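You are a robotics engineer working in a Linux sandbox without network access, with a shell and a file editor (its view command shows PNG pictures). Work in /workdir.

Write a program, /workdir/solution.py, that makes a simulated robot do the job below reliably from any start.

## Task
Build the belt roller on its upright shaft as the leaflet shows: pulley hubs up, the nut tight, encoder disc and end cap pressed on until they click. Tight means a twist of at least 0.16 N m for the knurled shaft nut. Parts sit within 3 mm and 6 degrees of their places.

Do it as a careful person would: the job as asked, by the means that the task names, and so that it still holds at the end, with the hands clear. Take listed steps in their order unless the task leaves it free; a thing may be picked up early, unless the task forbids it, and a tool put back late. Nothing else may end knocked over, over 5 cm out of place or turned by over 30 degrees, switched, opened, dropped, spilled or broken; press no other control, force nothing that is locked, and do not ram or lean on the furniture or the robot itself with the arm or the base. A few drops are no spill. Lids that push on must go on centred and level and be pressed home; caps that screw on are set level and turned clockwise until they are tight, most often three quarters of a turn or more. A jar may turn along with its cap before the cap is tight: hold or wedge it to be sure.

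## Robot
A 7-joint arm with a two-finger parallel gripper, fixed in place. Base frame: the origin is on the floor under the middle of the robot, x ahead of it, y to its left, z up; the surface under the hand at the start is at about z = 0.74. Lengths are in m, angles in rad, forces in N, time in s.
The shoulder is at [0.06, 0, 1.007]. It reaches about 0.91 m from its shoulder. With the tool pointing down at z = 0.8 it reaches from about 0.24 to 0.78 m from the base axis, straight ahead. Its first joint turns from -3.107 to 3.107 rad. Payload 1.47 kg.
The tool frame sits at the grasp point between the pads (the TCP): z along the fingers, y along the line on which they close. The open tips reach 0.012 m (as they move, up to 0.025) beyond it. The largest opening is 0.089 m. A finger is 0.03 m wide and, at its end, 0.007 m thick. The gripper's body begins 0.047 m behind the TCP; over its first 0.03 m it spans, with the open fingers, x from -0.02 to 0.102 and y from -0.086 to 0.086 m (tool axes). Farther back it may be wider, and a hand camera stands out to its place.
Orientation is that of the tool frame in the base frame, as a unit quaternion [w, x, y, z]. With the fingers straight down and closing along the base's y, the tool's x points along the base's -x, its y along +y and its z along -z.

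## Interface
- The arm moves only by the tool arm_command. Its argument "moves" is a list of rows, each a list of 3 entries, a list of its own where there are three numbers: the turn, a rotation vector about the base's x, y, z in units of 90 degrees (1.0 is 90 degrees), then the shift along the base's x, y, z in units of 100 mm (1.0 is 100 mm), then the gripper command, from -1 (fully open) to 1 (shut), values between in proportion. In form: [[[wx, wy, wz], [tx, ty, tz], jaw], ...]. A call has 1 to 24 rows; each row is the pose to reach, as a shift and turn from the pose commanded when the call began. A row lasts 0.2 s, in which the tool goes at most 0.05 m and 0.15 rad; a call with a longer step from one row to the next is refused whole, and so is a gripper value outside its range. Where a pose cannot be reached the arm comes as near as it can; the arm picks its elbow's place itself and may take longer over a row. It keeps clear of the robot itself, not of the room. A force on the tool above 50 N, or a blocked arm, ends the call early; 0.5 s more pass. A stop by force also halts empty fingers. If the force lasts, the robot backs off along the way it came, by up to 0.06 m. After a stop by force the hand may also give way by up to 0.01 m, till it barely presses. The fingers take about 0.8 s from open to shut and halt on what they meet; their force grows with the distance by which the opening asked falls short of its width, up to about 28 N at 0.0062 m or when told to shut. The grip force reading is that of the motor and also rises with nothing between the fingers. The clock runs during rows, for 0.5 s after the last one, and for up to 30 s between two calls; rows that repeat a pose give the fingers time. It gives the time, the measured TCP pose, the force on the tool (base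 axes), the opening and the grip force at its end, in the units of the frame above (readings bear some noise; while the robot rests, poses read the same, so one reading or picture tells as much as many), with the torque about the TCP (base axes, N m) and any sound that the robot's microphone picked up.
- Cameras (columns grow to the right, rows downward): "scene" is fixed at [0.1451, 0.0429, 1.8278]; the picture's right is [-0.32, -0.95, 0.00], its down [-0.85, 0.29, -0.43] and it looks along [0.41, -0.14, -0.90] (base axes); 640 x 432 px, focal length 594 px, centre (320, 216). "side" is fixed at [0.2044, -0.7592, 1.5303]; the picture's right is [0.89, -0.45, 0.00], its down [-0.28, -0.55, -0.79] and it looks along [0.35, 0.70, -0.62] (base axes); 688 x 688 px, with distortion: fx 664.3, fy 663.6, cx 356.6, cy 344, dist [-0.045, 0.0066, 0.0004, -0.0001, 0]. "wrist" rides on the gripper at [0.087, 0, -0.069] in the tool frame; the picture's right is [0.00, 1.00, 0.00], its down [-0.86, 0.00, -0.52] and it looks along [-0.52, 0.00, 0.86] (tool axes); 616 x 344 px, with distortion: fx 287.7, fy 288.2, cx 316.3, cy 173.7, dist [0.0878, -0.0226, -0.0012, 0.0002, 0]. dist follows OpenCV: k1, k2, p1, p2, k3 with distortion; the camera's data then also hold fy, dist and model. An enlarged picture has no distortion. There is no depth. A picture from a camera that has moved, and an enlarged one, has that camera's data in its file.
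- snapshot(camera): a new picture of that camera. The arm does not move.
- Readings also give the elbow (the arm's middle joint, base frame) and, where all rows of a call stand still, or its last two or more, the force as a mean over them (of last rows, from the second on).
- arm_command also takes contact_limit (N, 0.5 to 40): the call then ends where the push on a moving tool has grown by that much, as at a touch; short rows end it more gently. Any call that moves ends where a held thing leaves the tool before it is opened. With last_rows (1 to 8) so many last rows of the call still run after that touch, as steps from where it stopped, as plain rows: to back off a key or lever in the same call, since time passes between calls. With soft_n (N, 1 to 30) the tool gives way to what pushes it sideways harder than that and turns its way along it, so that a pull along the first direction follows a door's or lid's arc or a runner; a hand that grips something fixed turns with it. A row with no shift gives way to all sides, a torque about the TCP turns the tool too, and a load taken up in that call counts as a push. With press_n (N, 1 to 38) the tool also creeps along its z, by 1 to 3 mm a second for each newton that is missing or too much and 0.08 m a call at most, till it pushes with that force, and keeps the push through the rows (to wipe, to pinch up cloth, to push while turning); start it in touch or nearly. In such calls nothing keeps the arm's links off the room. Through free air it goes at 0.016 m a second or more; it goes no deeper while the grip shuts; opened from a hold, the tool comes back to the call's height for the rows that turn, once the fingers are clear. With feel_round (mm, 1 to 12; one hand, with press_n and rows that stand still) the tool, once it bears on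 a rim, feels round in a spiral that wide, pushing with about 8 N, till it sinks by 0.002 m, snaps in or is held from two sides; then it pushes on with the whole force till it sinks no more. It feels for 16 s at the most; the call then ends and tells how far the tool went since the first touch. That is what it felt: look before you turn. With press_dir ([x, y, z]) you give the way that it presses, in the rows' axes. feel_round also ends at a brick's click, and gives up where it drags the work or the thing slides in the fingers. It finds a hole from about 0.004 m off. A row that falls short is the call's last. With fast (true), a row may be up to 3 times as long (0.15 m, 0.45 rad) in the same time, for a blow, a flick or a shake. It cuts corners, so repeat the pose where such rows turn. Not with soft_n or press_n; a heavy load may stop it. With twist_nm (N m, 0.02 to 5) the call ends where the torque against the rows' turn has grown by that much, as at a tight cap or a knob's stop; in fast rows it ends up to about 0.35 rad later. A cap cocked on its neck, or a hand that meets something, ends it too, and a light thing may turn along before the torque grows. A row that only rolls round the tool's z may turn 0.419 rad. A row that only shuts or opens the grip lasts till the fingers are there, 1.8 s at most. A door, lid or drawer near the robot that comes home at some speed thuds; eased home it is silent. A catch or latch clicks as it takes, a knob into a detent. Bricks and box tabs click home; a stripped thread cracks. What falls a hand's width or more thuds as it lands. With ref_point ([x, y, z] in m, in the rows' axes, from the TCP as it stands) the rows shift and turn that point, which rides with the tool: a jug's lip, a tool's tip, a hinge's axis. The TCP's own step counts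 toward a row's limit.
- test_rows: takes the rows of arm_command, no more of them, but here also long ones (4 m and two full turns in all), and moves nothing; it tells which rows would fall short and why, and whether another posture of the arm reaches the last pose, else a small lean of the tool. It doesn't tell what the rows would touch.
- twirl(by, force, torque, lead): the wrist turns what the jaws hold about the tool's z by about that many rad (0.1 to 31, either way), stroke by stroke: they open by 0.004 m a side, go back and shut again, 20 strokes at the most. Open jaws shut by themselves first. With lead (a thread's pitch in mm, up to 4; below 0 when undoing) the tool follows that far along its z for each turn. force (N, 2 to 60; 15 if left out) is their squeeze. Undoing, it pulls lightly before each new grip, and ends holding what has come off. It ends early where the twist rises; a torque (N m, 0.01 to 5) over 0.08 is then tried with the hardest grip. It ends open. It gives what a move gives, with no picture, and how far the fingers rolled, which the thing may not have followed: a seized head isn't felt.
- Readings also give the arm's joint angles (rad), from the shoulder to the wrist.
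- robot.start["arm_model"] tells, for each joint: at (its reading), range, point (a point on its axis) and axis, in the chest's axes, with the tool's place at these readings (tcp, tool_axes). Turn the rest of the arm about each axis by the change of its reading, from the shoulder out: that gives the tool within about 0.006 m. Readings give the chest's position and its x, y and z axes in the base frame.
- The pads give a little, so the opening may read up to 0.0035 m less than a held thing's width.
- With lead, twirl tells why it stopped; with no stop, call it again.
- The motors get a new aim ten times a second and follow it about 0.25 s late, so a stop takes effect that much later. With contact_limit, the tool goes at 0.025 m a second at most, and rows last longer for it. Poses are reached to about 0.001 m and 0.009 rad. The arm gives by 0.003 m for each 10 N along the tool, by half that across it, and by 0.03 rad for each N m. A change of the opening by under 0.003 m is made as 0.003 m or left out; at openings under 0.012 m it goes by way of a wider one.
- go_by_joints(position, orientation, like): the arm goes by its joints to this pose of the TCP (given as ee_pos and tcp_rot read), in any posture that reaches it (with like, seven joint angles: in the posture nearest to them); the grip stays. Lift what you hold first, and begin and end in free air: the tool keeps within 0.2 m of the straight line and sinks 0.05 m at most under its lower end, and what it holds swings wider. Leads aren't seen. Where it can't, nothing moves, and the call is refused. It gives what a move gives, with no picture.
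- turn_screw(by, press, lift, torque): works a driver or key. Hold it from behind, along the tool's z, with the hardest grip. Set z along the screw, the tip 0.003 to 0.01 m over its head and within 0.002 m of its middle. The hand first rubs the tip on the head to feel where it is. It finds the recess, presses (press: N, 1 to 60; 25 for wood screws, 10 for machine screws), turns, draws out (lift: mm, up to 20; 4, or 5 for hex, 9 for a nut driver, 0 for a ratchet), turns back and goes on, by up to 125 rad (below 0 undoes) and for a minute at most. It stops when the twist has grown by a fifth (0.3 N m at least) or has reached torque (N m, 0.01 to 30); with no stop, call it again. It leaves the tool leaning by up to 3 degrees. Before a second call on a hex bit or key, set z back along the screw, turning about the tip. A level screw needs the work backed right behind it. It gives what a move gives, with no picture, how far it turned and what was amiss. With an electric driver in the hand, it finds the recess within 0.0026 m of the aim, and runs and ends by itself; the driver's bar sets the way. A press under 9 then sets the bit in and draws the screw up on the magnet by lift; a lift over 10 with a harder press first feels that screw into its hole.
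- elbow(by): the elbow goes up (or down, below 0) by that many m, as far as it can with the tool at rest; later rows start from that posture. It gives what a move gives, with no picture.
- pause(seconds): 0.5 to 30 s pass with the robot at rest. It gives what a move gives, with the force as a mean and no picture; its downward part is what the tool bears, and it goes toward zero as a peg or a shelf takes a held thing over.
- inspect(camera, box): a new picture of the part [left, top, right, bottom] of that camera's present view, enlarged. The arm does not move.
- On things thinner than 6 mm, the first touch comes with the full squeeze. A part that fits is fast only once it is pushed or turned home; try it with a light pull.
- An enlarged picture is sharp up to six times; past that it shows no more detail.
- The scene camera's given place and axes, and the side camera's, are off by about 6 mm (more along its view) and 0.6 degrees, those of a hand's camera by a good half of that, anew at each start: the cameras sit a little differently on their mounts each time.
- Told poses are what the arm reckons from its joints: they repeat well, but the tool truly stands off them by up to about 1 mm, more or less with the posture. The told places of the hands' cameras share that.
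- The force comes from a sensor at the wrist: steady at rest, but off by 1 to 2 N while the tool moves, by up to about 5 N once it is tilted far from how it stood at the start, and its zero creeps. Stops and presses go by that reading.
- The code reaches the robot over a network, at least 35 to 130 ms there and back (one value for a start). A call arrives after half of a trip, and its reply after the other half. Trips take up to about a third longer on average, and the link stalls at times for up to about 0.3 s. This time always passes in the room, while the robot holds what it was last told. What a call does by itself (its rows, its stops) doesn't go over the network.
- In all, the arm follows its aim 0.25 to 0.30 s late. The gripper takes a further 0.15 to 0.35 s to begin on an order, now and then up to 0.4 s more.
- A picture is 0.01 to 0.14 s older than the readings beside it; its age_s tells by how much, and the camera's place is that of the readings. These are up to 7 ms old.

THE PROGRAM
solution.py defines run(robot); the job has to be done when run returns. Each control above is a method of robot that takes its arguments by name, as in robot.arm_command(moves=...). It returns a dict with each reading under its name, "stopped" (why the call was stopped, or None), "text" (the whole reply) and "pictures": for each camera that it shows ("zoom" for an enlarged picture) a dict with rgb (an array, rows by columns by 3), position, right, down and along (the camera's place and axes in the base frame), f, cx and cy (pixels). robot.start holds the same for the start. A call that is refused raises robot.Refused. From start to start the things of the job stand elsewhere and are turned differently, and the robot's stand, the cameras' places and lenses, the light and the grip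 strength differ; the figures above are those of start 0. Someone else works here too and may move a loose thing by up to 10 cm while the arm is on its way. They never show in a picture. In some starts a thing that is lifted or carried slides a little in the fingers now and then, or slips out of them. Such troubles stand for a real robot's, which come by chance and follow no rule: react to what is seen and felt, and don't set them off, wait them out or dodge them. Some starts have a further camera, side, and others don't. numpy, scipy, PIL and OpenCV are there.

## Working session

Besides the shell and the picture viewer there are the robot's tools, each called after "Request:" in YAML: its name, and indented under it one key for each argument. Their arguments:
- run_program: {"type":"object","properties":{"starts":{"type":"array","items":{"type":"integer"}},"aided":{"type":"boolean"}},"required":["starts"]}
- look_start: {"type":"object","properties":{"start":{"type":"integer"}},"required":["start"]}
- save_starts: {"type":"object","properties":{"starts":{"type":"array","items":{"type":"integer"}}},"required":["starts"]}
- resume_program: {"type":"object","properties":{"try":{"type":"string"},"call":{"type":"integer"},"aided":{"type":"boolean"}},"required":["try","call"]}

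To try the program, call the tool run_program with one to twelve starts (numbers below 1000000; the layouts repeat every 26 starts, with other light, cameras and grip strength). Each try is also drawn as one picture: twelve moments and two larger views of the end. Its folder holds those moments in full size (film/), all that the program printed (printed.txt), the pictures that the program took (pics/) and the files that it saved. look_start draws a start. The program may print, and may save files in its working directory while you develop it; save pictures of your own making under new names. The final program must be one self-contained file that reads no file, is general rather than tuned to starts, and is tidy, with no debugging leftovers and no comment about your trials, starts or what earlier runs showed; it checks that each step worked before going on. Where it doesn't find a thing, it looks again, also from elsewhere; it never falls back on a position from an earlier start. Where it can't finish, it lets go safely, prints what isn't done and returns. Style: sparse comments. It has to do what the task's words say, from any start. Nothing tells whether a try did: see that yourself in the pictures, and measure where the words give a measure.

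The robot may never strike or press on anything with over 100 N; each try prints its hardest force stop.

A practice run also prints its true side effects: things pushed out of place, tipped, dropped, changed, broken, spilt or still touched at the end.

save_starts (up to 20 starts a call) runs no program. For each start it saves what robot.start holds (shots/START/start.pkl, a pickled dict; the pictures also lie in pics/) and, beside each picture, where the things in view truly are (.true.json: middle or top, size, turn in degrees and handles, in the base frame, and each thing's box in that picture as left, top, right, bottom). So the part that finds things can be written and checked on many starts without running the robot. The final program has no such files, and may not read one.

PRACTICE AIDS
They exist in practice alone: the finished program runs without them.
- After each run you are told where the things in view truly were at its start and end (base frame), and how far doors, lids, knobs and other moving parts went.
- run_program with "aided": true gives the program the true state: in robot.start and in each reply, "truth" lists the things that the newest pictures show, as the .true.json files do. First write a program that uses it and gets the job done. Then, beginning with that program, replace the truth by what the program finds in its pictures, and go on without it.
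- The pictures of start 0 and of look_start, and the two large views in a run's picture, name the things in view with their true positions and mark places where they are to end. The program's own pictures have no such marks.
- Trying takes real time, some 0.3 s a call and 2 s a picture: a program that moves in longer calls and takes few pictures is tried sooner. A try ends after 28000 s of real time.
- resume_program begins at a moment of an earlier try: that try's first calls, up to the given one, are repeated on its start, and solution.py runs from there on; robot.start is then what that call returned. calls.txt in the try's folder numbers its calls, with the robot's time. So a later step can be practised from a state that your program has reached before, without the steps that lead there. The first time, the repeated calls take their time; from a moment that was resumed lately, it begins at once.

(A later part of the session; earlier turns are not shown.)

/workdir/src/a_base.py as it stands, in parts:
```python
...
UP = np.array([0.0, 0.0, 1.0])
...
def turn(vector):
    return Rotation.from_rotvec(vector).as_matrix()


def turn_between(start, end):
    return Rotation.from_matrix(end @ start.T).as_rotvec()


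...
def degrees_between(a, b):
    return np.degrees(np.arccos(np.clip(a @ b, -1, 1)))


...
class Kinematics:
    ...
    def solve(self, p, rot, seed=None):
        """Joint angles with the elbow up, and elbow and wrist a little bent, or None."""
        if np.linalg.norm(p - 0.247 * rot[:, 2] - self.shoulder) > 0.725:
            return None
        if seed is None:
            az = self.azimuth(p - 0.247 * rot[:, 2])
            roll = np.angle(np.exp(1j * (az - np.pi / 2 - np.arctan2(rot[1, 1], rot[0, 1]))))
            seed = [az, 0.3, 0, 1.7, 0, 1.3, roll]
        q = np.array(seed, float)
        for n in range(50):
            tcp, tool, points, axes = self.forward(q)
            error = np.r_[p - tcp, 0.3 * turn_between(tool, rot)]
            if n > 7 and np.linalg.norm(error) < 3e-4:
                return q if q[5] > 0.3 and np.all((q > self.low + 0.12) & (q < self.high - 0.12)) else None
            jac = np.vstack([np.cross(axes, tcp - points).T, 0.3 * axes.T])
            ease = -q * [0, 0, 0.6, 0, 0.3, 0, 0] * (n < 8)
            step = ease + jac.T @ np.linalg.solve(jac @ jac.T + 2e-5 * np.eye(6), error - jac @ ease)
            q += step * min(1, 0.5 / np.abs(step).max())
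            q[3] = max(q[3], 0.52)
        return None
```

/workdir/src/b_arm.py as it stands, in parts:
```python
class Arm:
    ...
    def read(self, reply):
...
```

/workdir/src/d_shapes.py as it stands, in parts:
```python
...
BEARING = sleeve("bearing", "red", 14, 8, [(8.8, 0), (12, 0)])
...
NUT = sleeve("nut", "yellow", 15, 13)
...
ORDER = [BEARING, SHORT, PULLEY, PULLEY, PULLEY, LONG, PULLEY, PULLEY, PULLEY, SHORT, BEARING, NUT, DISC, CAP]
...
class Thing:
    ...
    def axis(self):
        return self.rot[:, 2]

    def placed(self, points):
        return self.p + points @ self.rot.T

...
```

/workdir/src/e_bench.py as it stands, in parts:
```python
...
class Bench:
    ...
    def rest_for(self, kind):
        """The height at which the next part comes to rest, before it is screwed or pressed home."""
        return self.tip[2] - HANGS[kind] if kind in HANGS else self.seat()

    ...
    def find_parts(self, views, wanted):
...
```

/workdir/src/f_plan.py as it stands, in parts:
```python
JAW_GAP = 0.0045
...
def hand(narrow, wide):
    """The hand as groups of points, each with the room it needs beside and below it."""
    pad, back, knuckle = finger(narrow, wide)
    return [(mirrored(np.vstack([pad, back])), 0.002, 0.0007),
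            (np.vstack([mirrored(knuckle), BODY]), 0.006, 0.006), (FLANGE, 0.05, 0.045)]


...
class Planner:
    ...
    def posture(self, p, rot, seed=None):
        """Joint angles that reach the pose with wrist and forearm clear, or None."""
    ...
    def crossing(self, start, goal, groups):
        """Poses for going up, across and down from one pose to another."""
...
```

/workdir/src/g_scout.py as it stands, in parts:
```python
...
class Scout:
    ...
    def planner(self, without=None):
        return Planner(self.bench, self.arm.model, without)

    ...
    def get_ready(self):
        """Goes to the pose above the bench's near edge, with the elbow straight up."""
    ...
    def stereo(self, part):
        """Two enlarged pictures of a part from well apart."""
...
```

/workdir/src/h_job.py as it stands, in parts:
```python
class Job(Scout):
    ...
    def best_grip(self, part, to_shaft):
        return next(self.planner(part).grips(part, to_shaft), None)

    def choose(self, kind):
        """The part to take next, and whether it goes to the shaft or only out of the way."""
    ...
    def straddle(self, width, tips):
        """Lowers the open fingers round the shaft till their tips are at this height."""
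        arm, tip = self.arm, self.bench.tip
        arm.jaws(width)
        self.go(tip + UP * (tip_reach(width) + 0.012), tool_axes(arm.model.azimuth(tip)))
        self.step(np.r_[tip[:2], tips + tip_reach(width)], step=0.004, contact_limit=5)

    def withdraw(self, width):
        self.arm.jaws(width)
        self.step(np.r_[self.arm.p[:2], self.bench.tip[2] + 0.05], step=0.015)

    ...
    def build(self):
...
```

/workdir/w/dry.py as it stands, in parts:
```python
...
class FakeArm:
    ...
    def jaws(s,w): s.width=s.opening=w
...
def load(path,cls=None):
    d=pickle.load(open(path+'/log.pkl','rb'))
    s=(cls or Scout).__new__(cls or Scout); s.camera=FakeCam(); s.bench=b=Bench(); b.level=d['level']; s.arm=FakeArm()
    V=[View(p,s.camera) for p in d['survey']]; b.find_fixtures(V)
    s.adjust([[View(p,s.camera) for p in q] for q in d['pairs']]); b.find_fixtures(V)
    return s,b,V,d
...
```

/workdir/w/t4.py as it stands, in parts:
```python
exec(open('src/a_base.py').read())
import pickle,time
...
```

```bash
cd /workdir && cat src/c_vision.py src/e_bench.py
```

```text
class Camera:
    """The wrist camera. Its error on the mount is a shift and a turn in its own axes."""

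    def __init__(self, arm):
        self.arm = arm
        self.lens = arm.robot.snapshot(camera="wrist")["pictures"]["wrist"]
        self.place = arm.rot.T @ (self.lens["position"] - arm.p)
        self.axes = np.array([self.lens[k] for k in ("right", "down", "along")]) @ arm.rot
        self.error = np.zeros(6)

    def window(self, box):
        reply = self.arm.robot.inspect(camera="wrist", box=[int(b) for b in box])
        return View(reply["pictures"]["zoom"], self)

    def look(self, target, half):
        """An enlarged picture that shows at least half a width around the target."""
        lens, (rows, columns) = self.lens, self.lens["rgb"].shape[:2]
        ray = self.axes @ (self.arm.rot.T @ (target - self.arm.p) - self.place) - self.error[:3]
        flat = ray[:2] / ray[2]
        middle = [lens["cx"], lens["cy"]] + lens["f"] * flat * (1 + lens["dist"][0] * flat @ flat)
        size = np.clip(half * lens["f"] / ray[2], rows / 12, rows / 2 - 1) * np.array([columns / rows, 1])
        middle = np.clip(middle, size, [columns, rows] - size)
        return self.window(np.r_[middle - size, middle + size])


class View:
    def __init__(self, picture, camera):
        self.rgb, self.camera = picture["rgb"], camera
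        self.f, self.middle = picture["f"], np.array([picture["cx"], picture["cy"]]) - 0.5
        self.told_origin = np.array(picture["position"])
        self.told_axes = np.array([picture[k] for k in ("right", "down", "along")])
        self.fields = {}

    def pose(self, error=None):
        error = self.camera.error if error is None else error
        return self.told_origin + error[:3] @ self.told_axes, turn(error[3:]) @ self.told_axes

    @property
    def origin(self):
        return self.pose()[0]

    def project(self, points, error=None):
        origin, axes = self.pose(error)
        rays = (points - origin) @ axes.T
        return self.middle + self.f * rays[..., :2] / np.maximum(rays[..., 2:], 1e-3)

    def on_plane(self, pixel, height):
        origin, axes = self.pose()
        ray = np.r_[(np.array(pixel) - self.middle) / self.f, 1] @ axes
        return origin + ray * (height - origin[2]) / ray[2]

    def scale(self, point):
        return self.f / np.linalg.norm(point - self.origin)

    def shows(self, points, border=0.0):
        pixels = self.project(points)
        return np.all((pixels >= border) & (pixels <= np.array(self.rgb.shape[1::-1]) - 1 - border), axis=-1)

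    def field(self, blur):
        if not self.fields:
            self.fields[0] = edge_field(self.rgb)
        if blur not in self.fields:
            self.fields[blur] = cv2.GaussianBlur(self.fields[0], (0, 0), blur) * np.float32(np.hypot(1, blur / 1.5))
        return self.fields[blur]


def sample(image, pixels):
    return cv2.remap(image, pixels.astype(np.float32, copy=False), None, cv2.INTER_LINEAR)


def tint(rgb):
    """Red and blue against green, as logarithms, so that shade and exposure drop out."""
    level = np.log(cv2.GaussianBlur(rgb.astype(np.float32), (0, 0), 1) + 4)
    return level[..., ::2] - level[..., 1:2]


def edge_field(rgb):
    """Edge strength (0 to 1, whatever the contrast) times the cosine and sine of twice the edge's angle."""
    image = cv2.GaussianBlur(np.sqrt(rgb.astype(np.float32) + 6), (0, 0), 0.8)
    gx, gy = cv2.Scharr(image, -1, 1, 0) / 32, cv2.Scharr(image, -1, 0, 1) / 32
    xx, xy, yy = (gx * gx).mean(2), (gx * gy).mean(2), (gy * gy).mean(2)
    strength = np.sqrt(xx + yy)
    nearby = cv2.dilate(strength, np.ones((5, 5)))
    floor = max(3 * np.median(strength), 0.06)
    return np.dstack([xx - yy, 2 * xy]) / (nearby ** 2 + floor ** 2)[..., None]


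def ring(radius, height, spacing=0.002):
    angles = np.linspace(0, 2 * np.pi, max(int(2 * np.pi * radius / spacing), 12), endpoint=False)
    c, s = np.cos(angles), np.sin(angles)
    return np.c_[radius * c, radius * s, np.full_like(c, height)], np.c_[-s, c, 0 * c]


def line(a, b, spacing=0.002):
    a, b = np.array(a, float), np.array(b, float)
    count = max(int(np.linalg.norm(b - a) / spacing), 1)
    return a + np.outer((np.arange(count) + 0.5) / count, b - a), np.tile(unit(b - a), (count, 1))


def joined(pieces):
    return tuple(np.concatenate(column) for column in zip(*pieces))


class Turned:
    """A solid of revolution about z, from its section and the circles that show on it (radius, height in mm)."""

    def __init__(self, section, circles, centre, stripes=()):
        self.section = (np.array(section, float) - [0, centre]) * MM
        self.circles = (np.array(circles, float) - [0, centre]) * MM
        self.low = self.section[:, 1].min()
        cells = np.round((self.section - [0, self.low]) * 1e4).astype(np.int32)
        solid = cv2.fillPoly(np.zeros(cells.max(0)[::-1] + 2, np.uint8), [cells], 1)
        self.solid = cv2.erode(solid, np.ones((5, 5)), borderType=cv2.BORDER_REPLICATE) > 0
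        self.solid[:3] = False
        self.rings = joined(ring(r, z) for r, z in self.circles)
        self.stripes = [(points, np.cross(along, UP))
                        for points, along in (ring(r * MM, (z - centre) * MM) for r, z in stripes)]
        self.walls = [(a[0], a[1], b[1]) for a, b in zip(self.section, self.section[1:])
                      if a[0] == b[0] and b[1] - a[1] > 1.5 * MM]

    def unhidden(self, points, eye):
        steps = points[:, None] + unit(eye - points)[:, None] * np.arange(0.5, 30, 0.8)[:, None] * MM
        row = np.clip(((steps[..., 2] - self.low) * 1e4).astype(int), 0, self.solid.shape[0] - 1)
        column = np.minimum((np.hypot(steps[..., 0], steps[..., 1]) * 1e4).astype(int), self.solid.shape[1] - 1)
        return ~self.solid[row, column].any(1)

    def edges(self, eye):
        pieces = [self.rings] + self.stripes
        for radius, low, high in self.walls:
            aside = np.arccos(min(radius / max(np.hypot(eye[0], eye[1]), 1e-6), 1))
            for sign in (-1, 1):
                foot = radius * heading(np.arctan2(eye[1], eye[0]) + sign * aside)
                pieces.append(line(foot + low * UP, foot + high * UP))
        points, tangents = joined(pieces)
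        keep = self.unhidden(points, eye)
        return points[keep], tangents[keep]


class Drawn:
    """A flat-lying thing whose edges show from above."""

    def __init__(self, pieces):
        self.all_edges = joined(pieces)

    def edges(self, eye):
        return self.all_edges


def corners(x, y, half_x, half_y, height):
    return np.array([[1, 1, 1], [-1, 1, 1], [-1, -1, 1], [1, -1, 1]]) * [half_x, half_y, height] + [x, y, 0]


def sides(outline):
    return [line(a, b, 0.004) for a, b in zip(outline, np.roll(outline, 1, 0))]


def edge_terms(shape, p, rot, view):
    """Pixels of the shape's edges, their doubled angles (all slants weighing alike), their motion and normals."""
    origin, axes = view.pose()
    points, tangents = shape.edges(rot.T @ (origin - p))
    arms = points @ rot.T
    rays = (p + arms - origin) @ axes.T
    flat = rays[:, :2] / rays[:, 2:]
    pixels = view.middle + view.f * flat
    by_shift = (axes[:2] - flat[:, :, None] * axes[2]) * (view.f / rays[:, 2])[:, None, None]
    along = np.einsum("nij,nj->ni", by_shift, tangents @ rot.T)
    normals = unit(along[:, ::-1] * [1, -1] + 1e-9)
    doubled = np.c_[normals[:, 0] ** 2 - normals[:, 1] ** 2, 2 * normals[:, 0] * normals[:, 1]]
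    slant = (np.arctan2(doubled[:, 1], doubled[:, 0]) * 3 / np.pi + 6).astype(int) % 6
    weights = 1 / (np.bincount(slant)[slant] + len(slant) / 24)
    doubled *= (weights / weights.mean())[:, None]
    motion = np.concatenate([by_shift, np.cross(arms[:, None], by_shift)], axis=2)
    keep = np.all((pixels > 1) & (pixels < np.array(view.rgb.shape[1::-1]) - 2), axis=1)
    return pixels[keep], doubled[keep], motion[keep], normals[keep]


def edge_score(shape, p, rot, views, blur=0):
    total = count = 0
    for view in views:
        pixels, doubled, _, _ = edge_terms(shape, p, rot, view)
        if len(pixels):
            total += np.sum(sample(view.field(blur), pixels[None])[0] * doubled)
            count += len(pixels)
    return total / max(count, 30)


def fit(shape, p, rot, views, freedom, blurs):
    """Moves a shape onto the edges in the views. Rows of freedom are the largest steps (shift, turn) to try."""
    noise = np.random.default_rng(0)
    for blur in blurs:
        terms = [(view, *edge_terms(shape, p, rot, view)) for view in views]
        terms = [term for term in terms if len(term[1])]
        if not terms:
            break
        across = np.concatenate([np.einsum("ni,nij->nj", term[4], term[3]) for term in terms]) @ freedom.T
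        stiffness = across.T @ across / len(across) / max(blur, 0.5) ** 2 + np.eye(len(freedom))
        spread = np.linalg.inv(np.linalg.cholesky(stiffness)) @ freedom
        best = np.zeros(6)
        for size in (0.8, 0.5, 0.25):
            draws = noise.normal(size=(30, len(freedom))) @ spread * size
            trials = best + np.vstack([np.zeros(6), draws, -draws])
            scores = 0
            for view, pixels, doubled, motion, _ in terms:
                moved = pixels + (trials @ motion.reshape(-1, 6).T).reshape(len(trials), -1, 2)
                scores = scores + sample(view.field(blur), moved).reshape(len(trials), -1) @ doubled.ravel()
            best = np.average(trials[np.argsort(-scores)[:5]], axis=0, weights=[5, 4, 3, 2, 1])
        p, rot = p + best[:3], turn(best[3:]) @ rot
    return p, rot, edge_score(shape, p, rot, views)


def seek(shape, p, rot, view, reach):
    """Slides a shape across the line of sight to where its edges fit best: that place and its score."""
    pixels, doubled, _, _ = edge_terms(shape, p, rot, view)
    if not len(pixels):
        return p, 0.0
    step = reach * view.scale(p) / 12
    shifts = np.dstack(np.mgrid[-12:13, -12:13]).reshape(-1, 2) * step
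    grid = pixels[::2].astype(np.float32) + shifts[:, None].astype(np.float32)
    responses = sample(view.field(max(round(step), 1)), grid).reshape(len(shifts), -1)
    scores = responses @ doubled[::2].ravel().astype(np.float32) / max(len(pixels) / 2, 15)
    origin, axes = view.pose()
    return p + shifts[scores.argmax()] @ axes[:2] * ((p - origin) @ axes[2]) / view.f, scores.max()


def leeway(shifts=(), turns=()):
    return np.array([np.r_[s, 0, 0, 0] for s in shifts] + [np.r_[0, 0, 0, t] for t in turns])


MAP_CORNER = np.array([0.1, -0.8])
MAP_SIZE = (1000, 1600)


def cells(points):
    """Row and column in a map of the bench, a millimetre each."""
    return np.clip(np.round((points[..., :2] - MAP_CORNER) / MM), 0, np.array(MAP_SIZE) - 1).astype(np.int32)


def map_points(window, height):
    rows, columns = np.mgrid[window]
    return np.dstack([MAP_CORNER[0] + rows * MM, MAP_CORNER[1] + columns * MM, np.full(rows.shape, height)])


def paint(image, points, margin, value):
    hull = cv2.convexHull(cells(points)[:, ::-1].copy())
    cv2.fillConvexPoly(image, hull, value)
    cv2.polylines(image, [np.vstack([hull, hull[:1]])], True, value, max(2 * round(margin / MM), 1))
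    return image


def peaks(response, least, apart):
    """Cells of the highest responses, strongest first."""
    response = response.copy()
    while response.max() > least:
        row, column = np.unravel_index(response.argmax(), response.shape)
        yield np.array([row, column])
        cv2.circle(response, (int(column), int(row)), apart, 0, -1)


def ring_response(field, radius):
    rows, columns = np.mgrid[-24:25, -24:25]
    weight = np.exp(-(np.hypot(rows, columns) - radius) ** 2)
    angle = 2 * np.arctan2(rows, columns)
    return sum(cv2.filter2D(field[..., k], -1, (wave * weight / weight.sum()).astype(np.float32))
               for k, wave in enumerate((np.cos(angle), np.sin(angle))))


class Bench:
    """What is known of the bench and of the things on it."""

    def __init__(self):
        self.level = 0.74
        self.plate = self.tip = self.mat = self.room = self.to_wall = None
        self.boards, self.parts, self.stack = [], [], []

    def seat(self):
        return self.level + SHAFT_SEAT + sum(kind.height for kind in self.stack)

    def rest_for(self, kind):
        """The height at which the next part comes to rest, before it is screwed or pressed home."""
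        return self.tip[2] - HANGS[kind] if kind in HANGS else self.seat()

    def free_spot(self, without=None):
        points = map_points(np.s_[280:480:5, 0:1600:5], self.level)
        room = np.minimum(self.room[280:480:5, ::5], self.to_wall[280:480:5, ::5] - 0.1)
        for part in self.parts:
            if part is not without:
                room = np.minimum(room, np.linalg.norm(points - part.p, axis=-1) - part.kind.radius)
        worth = np.minimum(room, 0.06) - 0.05 * np.linalg.norm(points - [0.5, self.tip[1], self.level], axis=-1)
        return points[np.unravel_index(worth.argmax(), worth.shape)]

    def shaft_solids(self):
        top = self.level + SHAFT_SEAT
        yield from ((self.tip[2], 0.004), (self.tip[2] - 0.023, 0.006), (top, 0.01))
        for kind in self.stack:
            yield from ((top + kind.height / 2 + high, radius) for radius, _, high in kind.bands)
            top += kind.height

    def solids(self, without=None):
        """Outlines, each with a radius to add all round. They count as solid down to the bench."""
        for fixture in [self.plate] + self.boards:
            yield from ((fixture.placed(outline), radius) for outline, radius in fixture.kind.solids)
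        yield from ((np.r_[self.tip[:2], top][None], radius) for top, radius in self.shaft_solids())
        yield from ((part.placed(part.kind.shape.rings[0]), 0.0) for part in self.parts if part is not without)

    def heights(self, margin, without=None):
        image = np.full(MAP_SIZE, self.level, np.float32)
        for points, radius in sorted(self.solids(without), key=lambda solid: solid[0][:, 2].max()):
            paint(image, points, radius + margin, points[:, 2].max())
        image[self.to_wall <= margin] = self.level + 1
        return image

    def from_above(self, view, height):
        """The view laid onto the map: its window there, the picture and which cells it shows."""
        rows, columns = view.rgb.shape[:2]
        reach = cells(np.array([view.on_plane((u, v), height) for u in (0, columns) for v in (0, rows)]))
        window = tuple(slice(low, high + 1) for low, high in zip(reach.min(0), reach.max(0)))
        points = map_points(window, height)
        return window, sample(view.rgb, view.project(points)), view.shows(points, 2)

    def is_bare(self, rgb):
        return np.linalg.norm(tint(rgb) - self.mat, axis=-1) < 0.11

    def find_fixtures(self, views):
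        self.mat = np.median([tint(view.rgb)[::4, ::4] for view in views], axis=(0, 1, 2))
        bare = np.zeros(MAP_SIZE, bool)
        for view in views:
            window, rgb, shown = self.from_above(view, self.level + 0.004)
            bare[window] |= shown & self.is_bare(rgb)
        self.boards = list(self.find_slabs(~bare, BOARDS, views))
        self.plate = self.plate or next(self.find_slabs(~bare, [PLATE], views), None)
        if self.plate is None:
            raise Trouble("the shaft's base is not in sight")
        if self.tip is None:
            self.tip = self.plate.p + UP * SHAFT_LENGTH
        wall = (~bare).astype(np.uint8)
        first = cells(np.array([0.36, 0]))[0]
        for fixture in [self.plate] + self.boards:
            paint(wall, fixture.placed(fixture.kind.solids[0][0]), 0.008, 0)
        wall[:first] = cv2.morphologyEx(wall, cv2.MORPH_OPEN, np.ones((51, 51)))[first + 26]
        wall = cv2.morphologyEx(wall, cv2.MORPH_OPEN, np.ones((51, 51)))
        self.room = cv2.distanceTransform(bare.astype(np.uint8), cv2.DIST_L2, 5) * MM
        self.to_wall = cv2.distanceTransform(1 - wall, cv2.DIST_L2, 5) * MM

    def find_slabs(self, covered, kinds, views):
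        step, half = 4, kinds[0].half
        coarse = covered[::step, ::step].astype(np.float32)
        offsets = np.dstack(np.mgrid[-36:37, -36:37]) * step * MM
        yaws, responses = np.radians(np.arange(-90, 90, 3)), []
        for yaw in yaws:
            out = (np.abs(offsets @ turn(UP * yaw)[:2, :2]) - half).max(-1)
            body, rim, round_it = out < 0, np.abs(out + 0.006) < 0.006, np.abs(out - 0.008) < 0.006
            kernel = (body / body.sum() + rim / rim.sum()) / 2 - round_it / round_it.sum()
            responses.append(cv2.filter2D(coarse, -1, kernel.astype(np.float32)))
        best, turned = np.max(responses, axis=0), np.argmax(responses, axis=0)
        freedom = leeway(0.006 * np.eye(3)[:2], [0.04 * UP])
        for cell in itertools.islice(peaks(best, 0.73, 30), len(kinds)):
            p = np.r_[MAP_CORNER + cell * step * MM, self.level]
            yield max((Thing(kind, *fit(kind.shape, p, turn(UP * (yaws[turned[tuple(cell)]] + flip)), views,
                                        freedom, [5, 3, 2, 1, 1, 0])) for kind in kinds for flip in (0, np.pi)),
                      key=lambda thing: thing.score + 0.03 * thing.rot[0, 0])

    def colours(self, rgb, view):
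        red, blue = np.moveaxis(tint(rgb) - self.mat - [0.23, 0.09], -1, 0)
        return {"red": (red > 0.22) & (blue > -0.25), "blue": blue > 0.3, "yellow": blue < -0.33,
                "dark": rgb[..., 1] < 0.8 * np.median(view.rgb[::4, ::4, 1])}

    def behind_shaft(self, eye, points):
        """Which points the shaft, or what is on it, hides from the eye."""
        hidden = np.zeros(points.shape[:-1], bool)
        rays = (eye - points)[..., :2] / (eye - points)[..., 2:]
        aside = self.tip[:2] - points[..., :2]
        nearest = np.sum(aside * rays, -1) / (np.sum(rays * rays, -1) + 1e-9)
        for top, radius in self.shaft_solids():
            rise = np.clip(nearest, 0, top - points[..., 2])
            hidden |= np.linalg.norm(aside - rays * rise[..., None], axis=-1) < radius + 0.002
        return hidden

    def spots(self, view):
        """Places in a view where a part may be, with the colour seen there."""
        window, rgb, shown = self.from_above(view, self.level + 0.011)
        points = map_points(window, self.level + 0.011)
        fixed, label, studs = (np.zeros(MAP_SIZE, np.uint8) for _ in range(3))
        for fixture in [self.plate] + self.boards:
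            paint(fixed, fixture.placed(fixture.kind.solids[0][0]), 0.004, 1)
            for outline, radius in fixture.kind.solids[1:]:
                paint(studs, fixture.placed(outline), radius, 1)
        for board in self.boards:
            paint(label, board.placed(board.kind.label), 0.002, 1)
        usable = shown & (self.to_wall[window] > 0.012) & (studs[window] == 0) & ~self.behind_shaft(view.origin, points)
        masks = self.colours(rgb, view)
        masks["yellow"] &= label[window] == 0
        masks["dark"] &= ~self.is_bare(rgb)
        masks["plain"] = ~self.is_bare(rgb) & (fixed[window] == 0) | masks["dark"]
        responses = [(colour, cv2.GaussianBlur((mask & usable).astype(np.float32), (0, 0), 9), 0.08)
                     for colour, mask in masks.items()]
        field = edge_field(rgb)
        responses += [(colour, (ring_response(field, outer) + ring_response(field, inner)) * usable, 0.5)
                      for colour, outer, inner in (("plain", 17, 10.5), ("dark", 9.5, 6.5), ("red", 12, 8.8))]
        for colour, response, least in responses:
            highest = response == cv2.dilate(response, np.ones((9, 9)))
            for row, column in itertools.islice(peaks(response * highest, least, 12), 30):
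                if view.shows(points[row, column], 12) and 0.33 < points[row, column, 0] < 0.93:
                    yield colour, points[row, column]

    def views_of(self, point, views):
        clear = [view for view in views if view.shows(point, 0.012 * view.scale(point))
                 and not self.behind_shaft(view.origin, point)]
        return sorted(clear, key=lambda view: -view.scale(point))[:2]

    def has_its_colour(self, part, views):
        offsets = np.dstack(np.mgrid[-14:15, -14:15]) / 14
        inside, shares = np.linalg.norm(offsets, axis=-1) < 1, {}
        for view in views:
            patch = sample(view.rgb, view.project(part.p + part.kind.radius * offsets @ view.pose()[1][:2]))
            for colour, mask in self.colours(patch, view).items():
                shares[colour] = shares.get(colour, 0) + mask[inside].mean() / len(views)
        strongest = max(("red", "blue", "yellow"), key=shares.get)
        if shares[strongest] > 0.17:
            return part.kind.colour == strongest
        return part.kind.colour == "plain" or part.kind.colour == "dark" and shares["dark"] > 0.35

    def at_rest(self, part, views):
        """Sets a fitted part down on what is under it. An unlikely pose loses some of its score."""
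        flat = abs(part.axis[2]) > np.cos(0.12)
        rested = Thing(part.kind, part.p, frame_on(UP * np.sign(part.axis[2])) if flat else part.rot, part.score)
        gap = rested.lowest()[2] - self.support(part.p if flat else rested.lowest())
        if abs(gap) < 0.003 + 0.002 / (views[0].scale(part.p) * MM):
            ray = sum(unit(part.p - view.origin) for view in views)
            rested.p = part.p - ray * gap / ray[2]
        else:
            rested.score -= 0.08
        rested.score -= 0.03 * (not flat) + 0.03 * (part.axis[2] < 0.5 and not part.kind.two_faced)
        return rested

    def recognise(self, kind, spot, views, reach, poses=None):
        """The best fitting pose of a part near a spot, out of the first so many that it may have."""
        guesses = []
        for guess in itertools.islice(poses_of(kind, spot, self.support(spot)), poses):
            places, scores = zip(*(seek(kind.shape, guess.p, guess.rot, view, reach) for view in views))
            guesses.append((sum(scores), places, guess.rot))
        found = []
        for _, places, rot in guesses[:1] + sorted(guesses[1:], key=lambda guess: -guess[0])[:4]:
            fits = [refit(Thing(kind, p, rot), view, 0.0015, 0.1 if found else 0.01) for p, view in zip(places, views)]
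            found.append(self.at_rest(triangulated(fits, views), views))
        return max(found, key=lambda part: part.score)

    def find_parts(self, views, wanted):
        spots, found, self.parts = [], [], []
        fixed = self.heights(0)
        for colour, point in itertools.chain(*map(self.spots, views)):
            if not any(colour == other and np.linalg.norm(point - near) < 0.008 for other, near in spots):
                spots.append((colour, point))
        for poses in (1, None):
            sure = [part for part in found if part.score > 0.43 and part.kind not in (SHORT, CAP)]
            for (colour, point), kind in itertools.product(spots, KINDS):
                near = self.views_of(point, views)
                explained = any(np.linalg.norm(point - part.p) < part.kind.radius + 0.004 for part in sure)
                if near and kind.colour == colour and kind in wanted and not explained:
                    part = self.recognise(kind, point, near, 0.01, poses)
                    part.score *= 1.6 if kind is DISC else 1
                    points = part.placed(kind.shape.rings[0])
                    sunk = np.mean(fixed[tuple(cells(points).T)] > points[:, 2] + 0.004)
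                    if part.score > 0.26 and sunk < 0.1 and self.has_its_colour(part, near):
                        found.append(part)
        for part in sorted(found, key=lambda part: (0.15 - part.score) * part.kind.radius ** 0.5):
            clash = any(np.linalg.norm((part.p - other.p)[:2]) < max(part.kind.radius, other.kind.radius) + 0.002
                        for other in self.parts)
            if not clash and len(self.parts_of(part.kind)) < wanted.count(part.kind):
                self.parts.append(part)

    def parts_of(self, kind):
        return [part for part in self.parts if part.kind is kind]

    def support(self, point):
        for fixture in [self.plate] + self.boards:
            if np.all(np.abs((point - fixture.p) @ fixture.rot)[:2] < fixture.kind.half):
                return self.level + fixture.kind.top
        return self.level
```

```bash
cd /workdir && cat w/dry.py w/truth.py w/dev.py; cat w/t17.py; sed -n 68,80p runs/025_start104/calls.txt | cut -c1-300
```

```text
exec(open('w/dev.py').read())
import os
np.set_printoptions(legacy='1.25')
NAMES={'ball bearing':BEARING,'short spacer':SHORT,'long spacer':LONG,'belt pulley':PULLEY,'knurled shaft nut':NUT,'encoder disc':DISC,'shaft end cap':CAP}
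KN={k.name:k for k in KINDS}
START=pickle.load(open('shots/0/start.pkl','rb'))
class FakeArm:
    def __init__(s):
        s.model=Kinematics(START); s.p,s.rot=READY; s.q=s.model.solve(*READY); s.opening=s.width=FULL_OPENING; s.path=[]
    def move(s,p,rot=None,**k):
        rot=s.rot if rot is None else rot; sp=turn_between(s.rot,rot)
        for f in np.linspace(0,1,12)[1:]:
            q=s.model.solve(s.p+f*(p-s.p),turn(f*sp)@s.rot,s.q)
            if q is not None: s.q=q
        s.p,s.rot=p,rot; s.path.append(p)
    def jaws(s,w): s.width=s.opening=w
class FakeCam(Cam0):
    def __init__(s,e=None):
        Cam0.__init__(s,e); w=START['pictures']['wrist']; R=Rotation.from_quat(np.roll(START['tcp_rot'],-1)).as_matrix()
        s.place=R.T@(np.array(w['position'])-START['ee_pos']); s.axes=np.array([w[k] for k in ('right','down','along')])@R
    def look(s,*a): return None
def load(path,cls=None):
    d=pickle.load(open(path+'/log.pkl','rb'))
    s=(cls or Scout).__new__(cls or Scout); s.camera=FakeCam(); s.bench=b=Bench(); b.level=d['level']; s.arm=FakeArm()
    V=[View(p,s.camera) for p in d['survey']]; b.find_fixtures(V)
    s.adjust([[View(p,s.camera) for p in q] for q in d['pairs']]); b.find_fixtures(V)
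    return s,b,V,d
def layout(path): return int(path.split('start')[1])%26
import json,glob
def truth(s):
    T={}
    for f in glob.glob(f'/workdir/shots/{s}/pics/*.true.json'):
        for t in json.load(open(f))['things']:
            T[(t['name'],tuple(t['centre']))]=t
    return list(T.values())
if __name__=='__main__':
  for s in range(26):
    T=truth(s)
    print(s,len(T))
    for t in sorted(T,key=lambda t:t['name']):
        if s<2 or t['tilt']!=0 or t['foot_top_z'][0]!=0.74: print('   ',t['name'],t['centre'],t['size'],t['tilt'],t['foot_top_z'])
  import numpy as np
  P=np.array([t['centre'] for s in range(26) for t in truth(s)])
  print(P.min(0),P.max(0),np.hypot(P[:,0],P[:,1]).max(),np.hypot(P[:,0],P[:,1]).min())
  for s in range(26):
    P=np.array([t['centre'] for t in truth(s)])[:,:2]
    D=np.linalg.norm(P[:,None]-P[None],axis=2)+np.eye(len(P))
    print(s,D.min().round(3),np.hypot(*P.T).max().round(3),end='; ')
import pickle,glob,json,time,sys
sys.path.insert(0,'/workdir/w')
for f in sorted(glob.glob('/workdir/src/[a-y]_*.py')): exec(compile(open(f).read(),f,'exec'))
from truth import truth
np.set_printoptions(precision=4,suppress=True,linewidth=170)
class Cam0:
    def __init__(s,e=None): s.error=np.zeros(6) if e is None else np.array(e)
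def draw(view,items,z=3,box=None,gamma=0.6):
    im=view.rgb; x0=y0=0
    if box is not None:
        x0,y0,x1,y1=[int(b) for b in box]
        im=cv2.getRectSubPix(im,(x1-x0,y1-y0),((x0+x1-1)/2,(y0+y1-1)/2))
    im=(255*(im/255.)**gamma).astype(np.uint8)
    im=cv2.resize(im,None,fx=z,fy=z,interpolation=cv2.INTER_CUBIC)
    for shape,p,rot in items:
        for u,v in edge_terms(shape,p,rot,view)[0]:
            cv2.circle(im,(int(((u-x0+0.5)*z-0.5)*16),int(((v-y0+0.5)*z-0.5)*16)),14,(255,0,255),-1,cv2.LINE_AA,4)
    return im
def crop(view,shape,p,rot,half=0.024,size=400):
    u,v=view.project(p); h=int(half*view.scale(p))+1
    im=draw(view,[(shape,p,rot)],size/(2*h),[int(u)-h,int(v)-h,int(u)+h,int(v)+h])
    return cv2.resize(im,(size,size))
def sheet(ims,cols,out='/workdir/w/a.png'):
    ims=list(ims)
    while len(ims)%cols: ims.append(np.zeros_like(ims[0]))
    cv2.imwrite(out,np.vstack([np.hstack(ims[i:i+cols]) for i in range(0,len(ims),cols)])[...,::-1])
exec(open('w/dry.py').read())
for path in sys.argv[1:]:
    s,b,V,d=load(path)
    b.parts=[Thing(NAMES[t['name']],np.array(t['centre']),np.eye(3)) for t in truth(layout(path))]
    t0=time.time()
    for part in b.parts:
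        try: s.stereo(part)
        except Trouble as e: print(path[-2:],e,part.p,s.arm.p,s.arm.q.round(2))
    print(path[-2:],len(s.arm.path),round(time.time()-t0,1))
68 77.8 s arm_command
69 77.8 s inspect
70 77.9 s inspect
71 111.8 s arm_command
72 113.0 s arm_command
73 113.0 s inspect
74 114.5 s arm_command
75 115.2 s arm_command
76 115.3 s inspect
77 118.2 s arm_command
78 121.9 s arm_command
79 122.7 s arm_command
80 124.5 s arm_command
```

```bash
cd /workdir && cat > w/t20.py <<'E'
exec(open('w/dry.py').read())
path=sys.argv[1]
s,b,V,d=load(path,Job)
b.find_parts(V,ORDER)
part,ts=s.choose(BEARING)
s.stereo(part)
g=s.best_grip(part,True)
print(part.p,g.p,g.rot,g.cost,g.direct, s.arm.p,s.arm.q)
s.arm.jaws(g.width+2*JAW_GAP)
pl=s.planner(); groups=hand(s.arm.opening,s.arm.opening)
start=(s.arm.p,s.arm.rot); goal=(g.p+0.045*UP,g.rot)
poses=pl.crossing(start,goal,groups)
print([p for p,_ in poses])
q=s.arm.q
for (a, a_rot), (bb, b_rot) in zip([start] + poses, poses):
    spin = turn_between(a_rot, b_rot)
    count = int(np.ceil(np.linalg.norm(bb - a) / 0.04 + np.linalg.norm(spin) / 0.25))
    for share in np.arange(1, count + 1) / max(count, 1):
        p,r=a + share * (bb - a), turn(share * spin) @ a_rot
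        q1=pl.model.solve(p,r,q); q2=pl.posture(p,r,q)
        print(p,q1,q2 is not None)
        if q1 is not None: q=q1
print(pl.posture(*goal))
print(s.arm.model.low,s.arm.model.high)
E
OMP_NUM_THREADS=1 python w/t20.py runs/025_start104; python - <<'E'
import json,glob
for f in glob.glob('/workdir/shots/0/pics/*scene.true.json'):
    d=json.load(open(f)); print(d.keys()); 
    for t in d['things'][:3]: print(t)
    print([t['name'] for t in d['things']])
    for k in d:
        if k!='things': print(k,str(d[k])[:600])
E
```

```text
[ 0.4706 -0.2261  0.7439] [ 0.4658 -0.2213  0.7699] [[ 0.5    -0.7071  0.5   ]
 [-0.5    -0.7071 -0.5   ]
 [ 0.7071  0.     -0.7071]] 2.5218771938710205 True [ 0.3913 -0.2715  0.8804] [-0.6796 -0.154  -0.0188  2.5691  0.1046  0.4717 -0.2826]
[array([ 0.3913, -0.2715,  0.8804]), array([ 0.4658, -0.2213,  0.8149]), array([ 0.4658, -0.2213,  0.8149])]
[ 0.4037 -0.2632  0.8695] None False
[ 0.4161 -0.2548  0.8586] None False
[ 0.4285 -0.2464  0.8477] None False
[ 0.441  -0.238   0.8367] None False
[ 0.4534 -0.2297  0.8258] None False
[ 0.4658 -0.2213  0.8149] None False
[-0.6487  0.1227  0.1498  2.4877 -2.392   0.3161  2.6087]
[-3.0543 -2.0246 -3.0543 -0.0524 -3.0543 -1.6581 -3.0543] [3.0543 2.0595 3.0543 3.1591 3.0543 3.1067 3.0543]
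dict_keys(['time_s', 'things'])
{'name': 'ball bearing', 'centre': [0.472, -0.226, 0.744], 'size': [0.028, 0.028, 0.008], 'yaw': -63.0, 'tilt': 0, 'foot_top_z': [0.74, 0.748], 'box': [393, 273, 408, 288]}
{'name': 'short spacer', 'centre': [0.518, 0.016, 0.745], 'size': [0.019, 0.019, 0.01], 'yaw': 128.0, 'tilt': 0, 'foot_top_z': [0.74, 0.75], 'box': [268, 292, 278, 303]}
{'name': 'belt pulley', 'centre': [0.59, 0.228, 0.748], 'size': [0.034, 0.034, 0.016], 'yaw': 149.0, 'tilt': 0, 'foot_top_z': [0.74, 0.756], 'box': [147, 289, 165, 306]}
['ball bearing', 'short spacer', 'belt pulley', 'belt pulley', 'belt pulley', 'long spacer', 'belt pulley', 'belt pulley', 'belt pulley', 'short spacer', 'ball bearing', 'knurled shaft nut', 'encoder disc', 'shaft end cap']
time_s 0.0
```

```bash
cd /workdir && python - <<'E'
import re
s=open('src/a_base.py').read()
s=s.replace('''        """Joint angles with the elbow up, and elbow and wrist a little bent, or None."""''','''        """Joint angles with the elbow up, elbow and wrist a little bent and the wrist not flipped, or None."""''')
s=s.replace('''                return q if q[5] > 0.3 and np.all((q > self.low + 0.12) & (q < self.high - 0.12)) else None''','''                within = np.all((q > self.low + 0.12) & (q < self.high - 0.12))
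                return q if within and q[5] > 0.3 and abs(q[4]) < 1.7 else None''')
open('src/a_base.py','w').write(s)
E
cat > w/sim.py <<'E'
# planning-only dry run of the whole job
exec(open('w/dry.py').read())
class SimArm(FakeArm):
    def __init__(s,job):
        FakeArm.__init__(s); s.job=job; s.force=np.zeros(3); s.sounds=[]; s.high=0; s.bad=0
    def rows(s,shift,spin=(0,0,0),**k):
        return s.move(s.p+np.array(shift,float),turn(np.array(spin,float))@s.rot)
    def move(s,p,rot=None,**k):
        rot=s.rot if rot is None else rot; sp=turn_between(s.rot,rot)
        n=int(np.linalg.norm(p-s.p)/0.03+np.linalg.norm(sp)/0.2)+1
        for f in np.linspace(0,1,n+1)[1:]:
            q=s.model.solve(s.p+f*(p-s.p),turn(f*sp)@s.rot,s.q)
            if q is not None: s.q=q
            else: s.bad+=1
        s.p,s.rot=p,rot; s.path.append(p)
    def jaws(s,w):
        s.width=s.opening=w
        if w==0 and s.job.grip: s.opening=s.job.grip.width-0.001
    def swing(s,q): s.q=q
class Sim(Job):
    def study(s,part): s.stereo(part); return part
    def sight(s,part,reach):
        class V:
            origin=s.arm.p+s.arm.rot@s.camera.place
            project=lambda v,p:p
            on_plane=lambda v,p,h:p
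        return Thing(part.kind,part.p,part.rot,1),V()
    def look_in_hand(s): pass
    def survey(s,views=()): s.fails+=1; s.get_ready(); assert s.fails<3
    def tighten(s): s.straddle(0.042,s.bench.rest_for(NUT)+0.002); s.withdraw(0.042)
    def press_home(s): return True
    def prepare(s): pass
    def hover(s):
        r=Job.hover(s); g=s.grip
        s.notes.append(f"{s.held.kind.name[:3]}:{np.degrees(np.arctan2(g.held.axis[0],-g.held.axis[2])):.0f}/{(r-s.held.kind.height/2-s.bench.rest_for(s.held.kind))*1000:.0f}"); return r
    def set_down(s): s.notes.append('set-'+s.held.kind.name[:3]); Job.set_down(s)
for path in sys.argv[1:]:
    s,b,V,d=load(path,Sim); s.arm=SimArm(s); s.held=s.grip=None; s.fails=0; s.notes=[]
    b.find_parts(V,ORDER); t0=time.time()
    print(path,len(b.parts),[(p.kind.name,round(degrees_between(p.axis,UP))) for p in b.parts if p.axis[2]<0.99])
    try: s.build()
    except Exception as e:
        import traceback; print(traceback.format_exc()[-300:])
    print('  ',' '.join(s.notes),'| moves',len(s.arm.path),'bad',s.arm.bad,'t',round(time.time()-t0))
E
export OMP_NUM_THREADS=1; (python w/sim.py runs/025_start104 runs/023_start{27,29} runs/024_start{80,86} > w/o1.txt 2>&1 &  python w/sim.py runs/024_start{89,91,97,99} > w/o2.txt 2>&1; wait); cat w/o1.txt w/o2.txt
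```

```text
runs/025_start104 14 []
Trying again: no way leads there
Trying again: no way leads there
Trying again: no way leads there
~~^^^^^^
  File "/workdir/src/h_job.py", line 218, in add
    self.survey()
    ~~~~~~~~~~~^^
  File "/workdir/w/sim.py", line 29, in survey
    def survey(s,views=()): s.fails+=1; s.get_ready(); assert s.fails<3
                                                              ^^^^^^^^^
AssertionError

   bea:45/59 sho:38/50 pul:38/63 pul:38/47 pul:0/65 lon:0/45 pul:0/27 pul:0/11 pul:0/0 | moves 188 bad 3 t 35
runs/023_start27 14 []
   bea:45/58 sho:38/50 pul:38/63 pul:38/47 pul:0/65 lon:0/45 pul:0/27 pul:0/11 pul:0/0 sho:30/0 bea:0/0 nut:0/0 enc:0/0 end:0/0 | moves 272 bad 2 t 37
runs/023_start29 14 [('short spacer', 41), ('encoder disc', 180)]
Trying again: no way leads there
Trying again: no way leads there
Trying again: no way leads there
~~^^^^^^
  File "/workdir/src/h_job.py", line 218, in add
    self.survey()
    ~~~~~~~~~~~^^
  File "/workdir/w/sim.py", line 29, in survey
    def survey(s,views=()): s.fails+=1; s.get_ready(); assert s.fails<3
                                                              ^^^^^^^^^
AssertionError

   set-bea bea:45/59 sho:38/50 pul:38/63 pul:38/47 pul:0/65 lon:0/45 pul:0/27 pul:0/11 pul:0/0 set-sho sho:53/8 bea:0/0 nut:0/0 set-enc enc:60/0 | moves 292 bad 0 t 53
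runs/024_start80 14 [('pulley', 28), ('short spacer', 90)]
Trying again: no way leads there
Trying again: no way leads there
Trying again: no way leads there
~~^^^^^^
  File "/workdir/src/h_job.py", line 218, in add
    self.survey()
    ~~~~~~~~~~~^^
  File "/workdir/w/sim.py", line 29, in survey
    def survey(s,views=()): s.fails+=1; s.get_ready(); assert s.fails<3
                                                              ^^^^^^^^^
AssertionError

   set-bea | moves 15 bad 0 t 14
runs/024_start86 14 [('nut', 51)]
Trying again: no way leads there
Trying again: no way leads there
y", line 41, in <module>
    try: s.build()
         ~~~~~~~^^
  File "/workdir/src/h_job.py", line 224, in build
    self.add(kind)
    ~~~~~~~~^^^^^^
  File "/workdir/src/h_job.py", line 219, in add
    raise Trouble(f"the {kind.name} is not on the shaft")
Trouble: the bearing is not on the shaft

   set-bea set-bea set-bea set-bea set-bea set-bea set-bea set-bea set-bea set-bea set-bea set-bea | moves 133 bad 0 t 54
runs/024_start89 14 [('pulley', 23), ('long spacer', 91)]
   bea:45/59 sho:38/50 pul:38/63 pul:38/47 pul:0/65 lon:60/0 pul:0/27 pul:0/11 pul:53/0 sho:0/0 bea:0/0 nut:0/0 enc:0/0 end:0/0 | moves 269 bad 0 t 36
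runs/024_start91 14 [('end cap', 168), ('bearing', 32), ('short spacer', 15)]
Trying again: no way leads there
Trying again: the end cap cannot be gripped where it lies
Trying again: the end cap cannot be gripped where it lies
~~^^^^^^
  File "/workdir/src/h_job.py", line 218, in add
    self.survey()
    ~~~~~~~~~~~^^
  File "/workdir/w/sim.py", line 29, in survey
    def survey(s,views=()): s.fails+=1; s.get_ready(); assert s.fails<3
                                                              ^^^^^^^^^
AssertionError

   bea:45/58 set-bea set-sho sho:38/52 pul:38/31 pul:38/15 pul:0/65 lon:0/45 pul:0/27 pul:0/11 pul:38/0 sho:0/0 bea:0/0 nut:10/0 enc:10/0 | moves 278 bad 0 t 46
runs/024_start97 14 [('pulley', 25), ('short spacer', 37)]
Trying again: no way leads there
Trying again: no way leads there
f.planner(without).route(arm.q, (arm.p, arm.rot), (p, rot), groups, bool(load)):
                ~~~~~~~~~~~~~~~~~~~~~~~~~~~^^^^^^^^^^^^^^^^^^^^^^^^^^^^^^^^^^^^^^^^^^^^^^^^^^^^^^^
  File "/workdir/src/f_plan.py", line 157, in route
    raise Trouble("no way leads there")
Trouble: no way leads there

   set-bea bea:45/59 sho:38/51 set-pul | moves 61 bad 0 t 21
runs/024_start99 14 [('encoder disc', 143)]
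Trying again: the long spacer cannot be gripped where it lies
Trying again: the long spacer cannot be gripped where it lies
Trying again: the long spacer cannot be gripped where it lies
~~^^^^^^
  File "/workdir/src/h_job.py", line 218, in add
    self.survey()
    ~~~~~~~~~~~^^
  File "/workdir/w/sim.py", line 29, in survey
    def survey(s,views=()): s.fails+=1; s.get_ready(); assert s.fails<3
                                                              ^^^^^^^^^
AssertionError

   bea:45/59 sho:38/50 pul:38/63 pul:38/47 pul:0/65 set-nut set-sho | moves 130 bad 0 t 67
```

```bash
cd /workdir && python - <<'E'
s=open('w/sim.py').read()
s=s.replace('''    def look_in_hand(s): pass''','''    def look_in_hand(s): pass
    def go(s,p,rot,load=None,without=None):
        try: Job.go(s,p,rot,load,without)
        except Trouble:
            import inspect
            pl=s.planner(); groups=hand(s.arm.opening,s.arm.opening)
            if load: groups.append((load.placed(load.kind.shape.rings[0]), 0.003, 0.0))
            d=pl.crossing((s.arm.p,s.arm.rot),(p,rot),groups)
            print('NOWAY in',inspect.stack()[1].function,'from',s.arm.p,s.arm.rot[:,2],s.arm.q.round(1),'to',p,rot[:,2],np.round(pl.posture(p,rot),1),'h',d[0][0][2].round(3),[pl.posture(*x) is not None for x in d]); raise''')
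s=s.replace("s.fails<3","s.fails<1").replace("print(traceback.format_exc()[-300:])","print(repr(e))")
open('w/sim.py','w').write(s)
E
export OMP_NUM_THREADS=1; (python w/sim.py runs/025_start104 runs/023_start29 runs/024_start{80,86} > w/o1.txt 2>&1 &  python w/sim.py runs/024_start{91,97} > w/o2.txt 2>&1; wait); cat w/o1.txt w/o2.txt
```

```text
runs/025_start104 14 []
NOWAY in pick from [ 0.7062 -0.1501  0.8394] [ 0.5133  0.4863 -0.7071] [-0.7  0.7  0.3  1.7  0.9  0.7 -1.9] to [ 0.7286 -0.0147  0.8156] [ 0.4353 -0.4353 -0.788 ] [ 0.4  0.7 -0.4  1.8 -0.7  0.4  1.5] h 0.958 [True, True, True]
Trying again: no way leads there
AssertionError()
   bea:45/59 sho:38/50 pul:38/63 pul:38/47 pul:0/65 lon:0/45 pul:0/27 pul:0/11 pul:0/0 | moves 174 bad 3 t 30
runs/023_start29 14 [('short spacer', 41), ('encoder disc', 180)]
NOWAY in hover from [ 0.5344 -0.0226  0.8048] [ 0.5     0.5    -0.7071] [-0.3  0.2  0.1  2.4  1.5  0.6 -2.4] to [0.6317 0.0518 1.0076] [ 0.4014 -0.5822 -0.7071] [ 0.4  0.2 -0.1  1.9 -0.9  1.   1.8] h 1.008 [True, True, True]
Trying again: no way leads there
AssertionError()
   set-bea | moves 12 bad 0 t 4
runs/024_start80 14 [('pulley', 28), ('short spacer', 90)]
NOWAY in hover from [ 0.6052 -0.1358  0.8128] [ 0.6124  0.3536 -0.7071] [-0.6  0.4  0.2  2.1  1.4  0.5 -2.2] to [0.6317 0.1001 1.0075] [ 0.4483 -0.5468 -0.7071] [ 0.5  0.2 -0.1  1.9 -0.9  1.   1.8] h 1.008 [True, True, True]
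Trying again: no way leads there
AssertionError()
   set-bea | moves 11 bad 0 t 5
runs/024_start86 14 [('nut', 51)]
NOWAY in hover from [ 0.7209 -0.2956  0.8128] [ 0.6124  0.3536 -0.7071] [-0.8  0.9  0.4  1.4  0.7  0.7 -1.7] to [ 0.6313 -0.051   1.0077] [ 0.291  -0.6444 -0.7071] [ 0.2  0.2 -0.1  1.9 -0.9  1.   1.8] h 1.008 [True, True, True]
Trying again: no way leads there
AssertionError()
   set-bea | moves 11 bad 0 t 6
runs/024_start91 14 [('end cap', 168), ('bearing', 32), ('short spacer', 15)]
NOWAY in hover from [ 0.4827 -0.3269  0.8059] [ 0.6157  0.     -0.788 ] [-0.9  0.3  0.2  2.2  1.4  0.4 -2.1] to [0.634  0.0494 1.0085] [ 0.3487 -0.5074 -0.788 ] [ 0.4  0.2 -0.1  1.8 -0.7  1.   1.6] h 1.008 [True, True, True]
Trying again: no way leads there
AssertionError()
   bea:45/58 set-bea set-sho | moves 54 bad 0 t 18
runs/024_start97 14 [('pulley', 25), ('short spacer', 37)]
NOWAY in hover from [ 0.5862 -0.2935  0.8049] [ 0.683   0.183  -0.7071] [-0.9  0.5  0.3  2.   1.3  0.5 -2.1] to [0.6295 0.1002 1.0079] [ 0.4487 -0.5465 -0.7071] [ 0.5  0.2 -0.1  1.9 -0.9  1.   1.8] h 1.008 [True, True, True]
Trying again: no way leads there
AssertionError()
   set-bea | moves 13 bad 0 t 6
```

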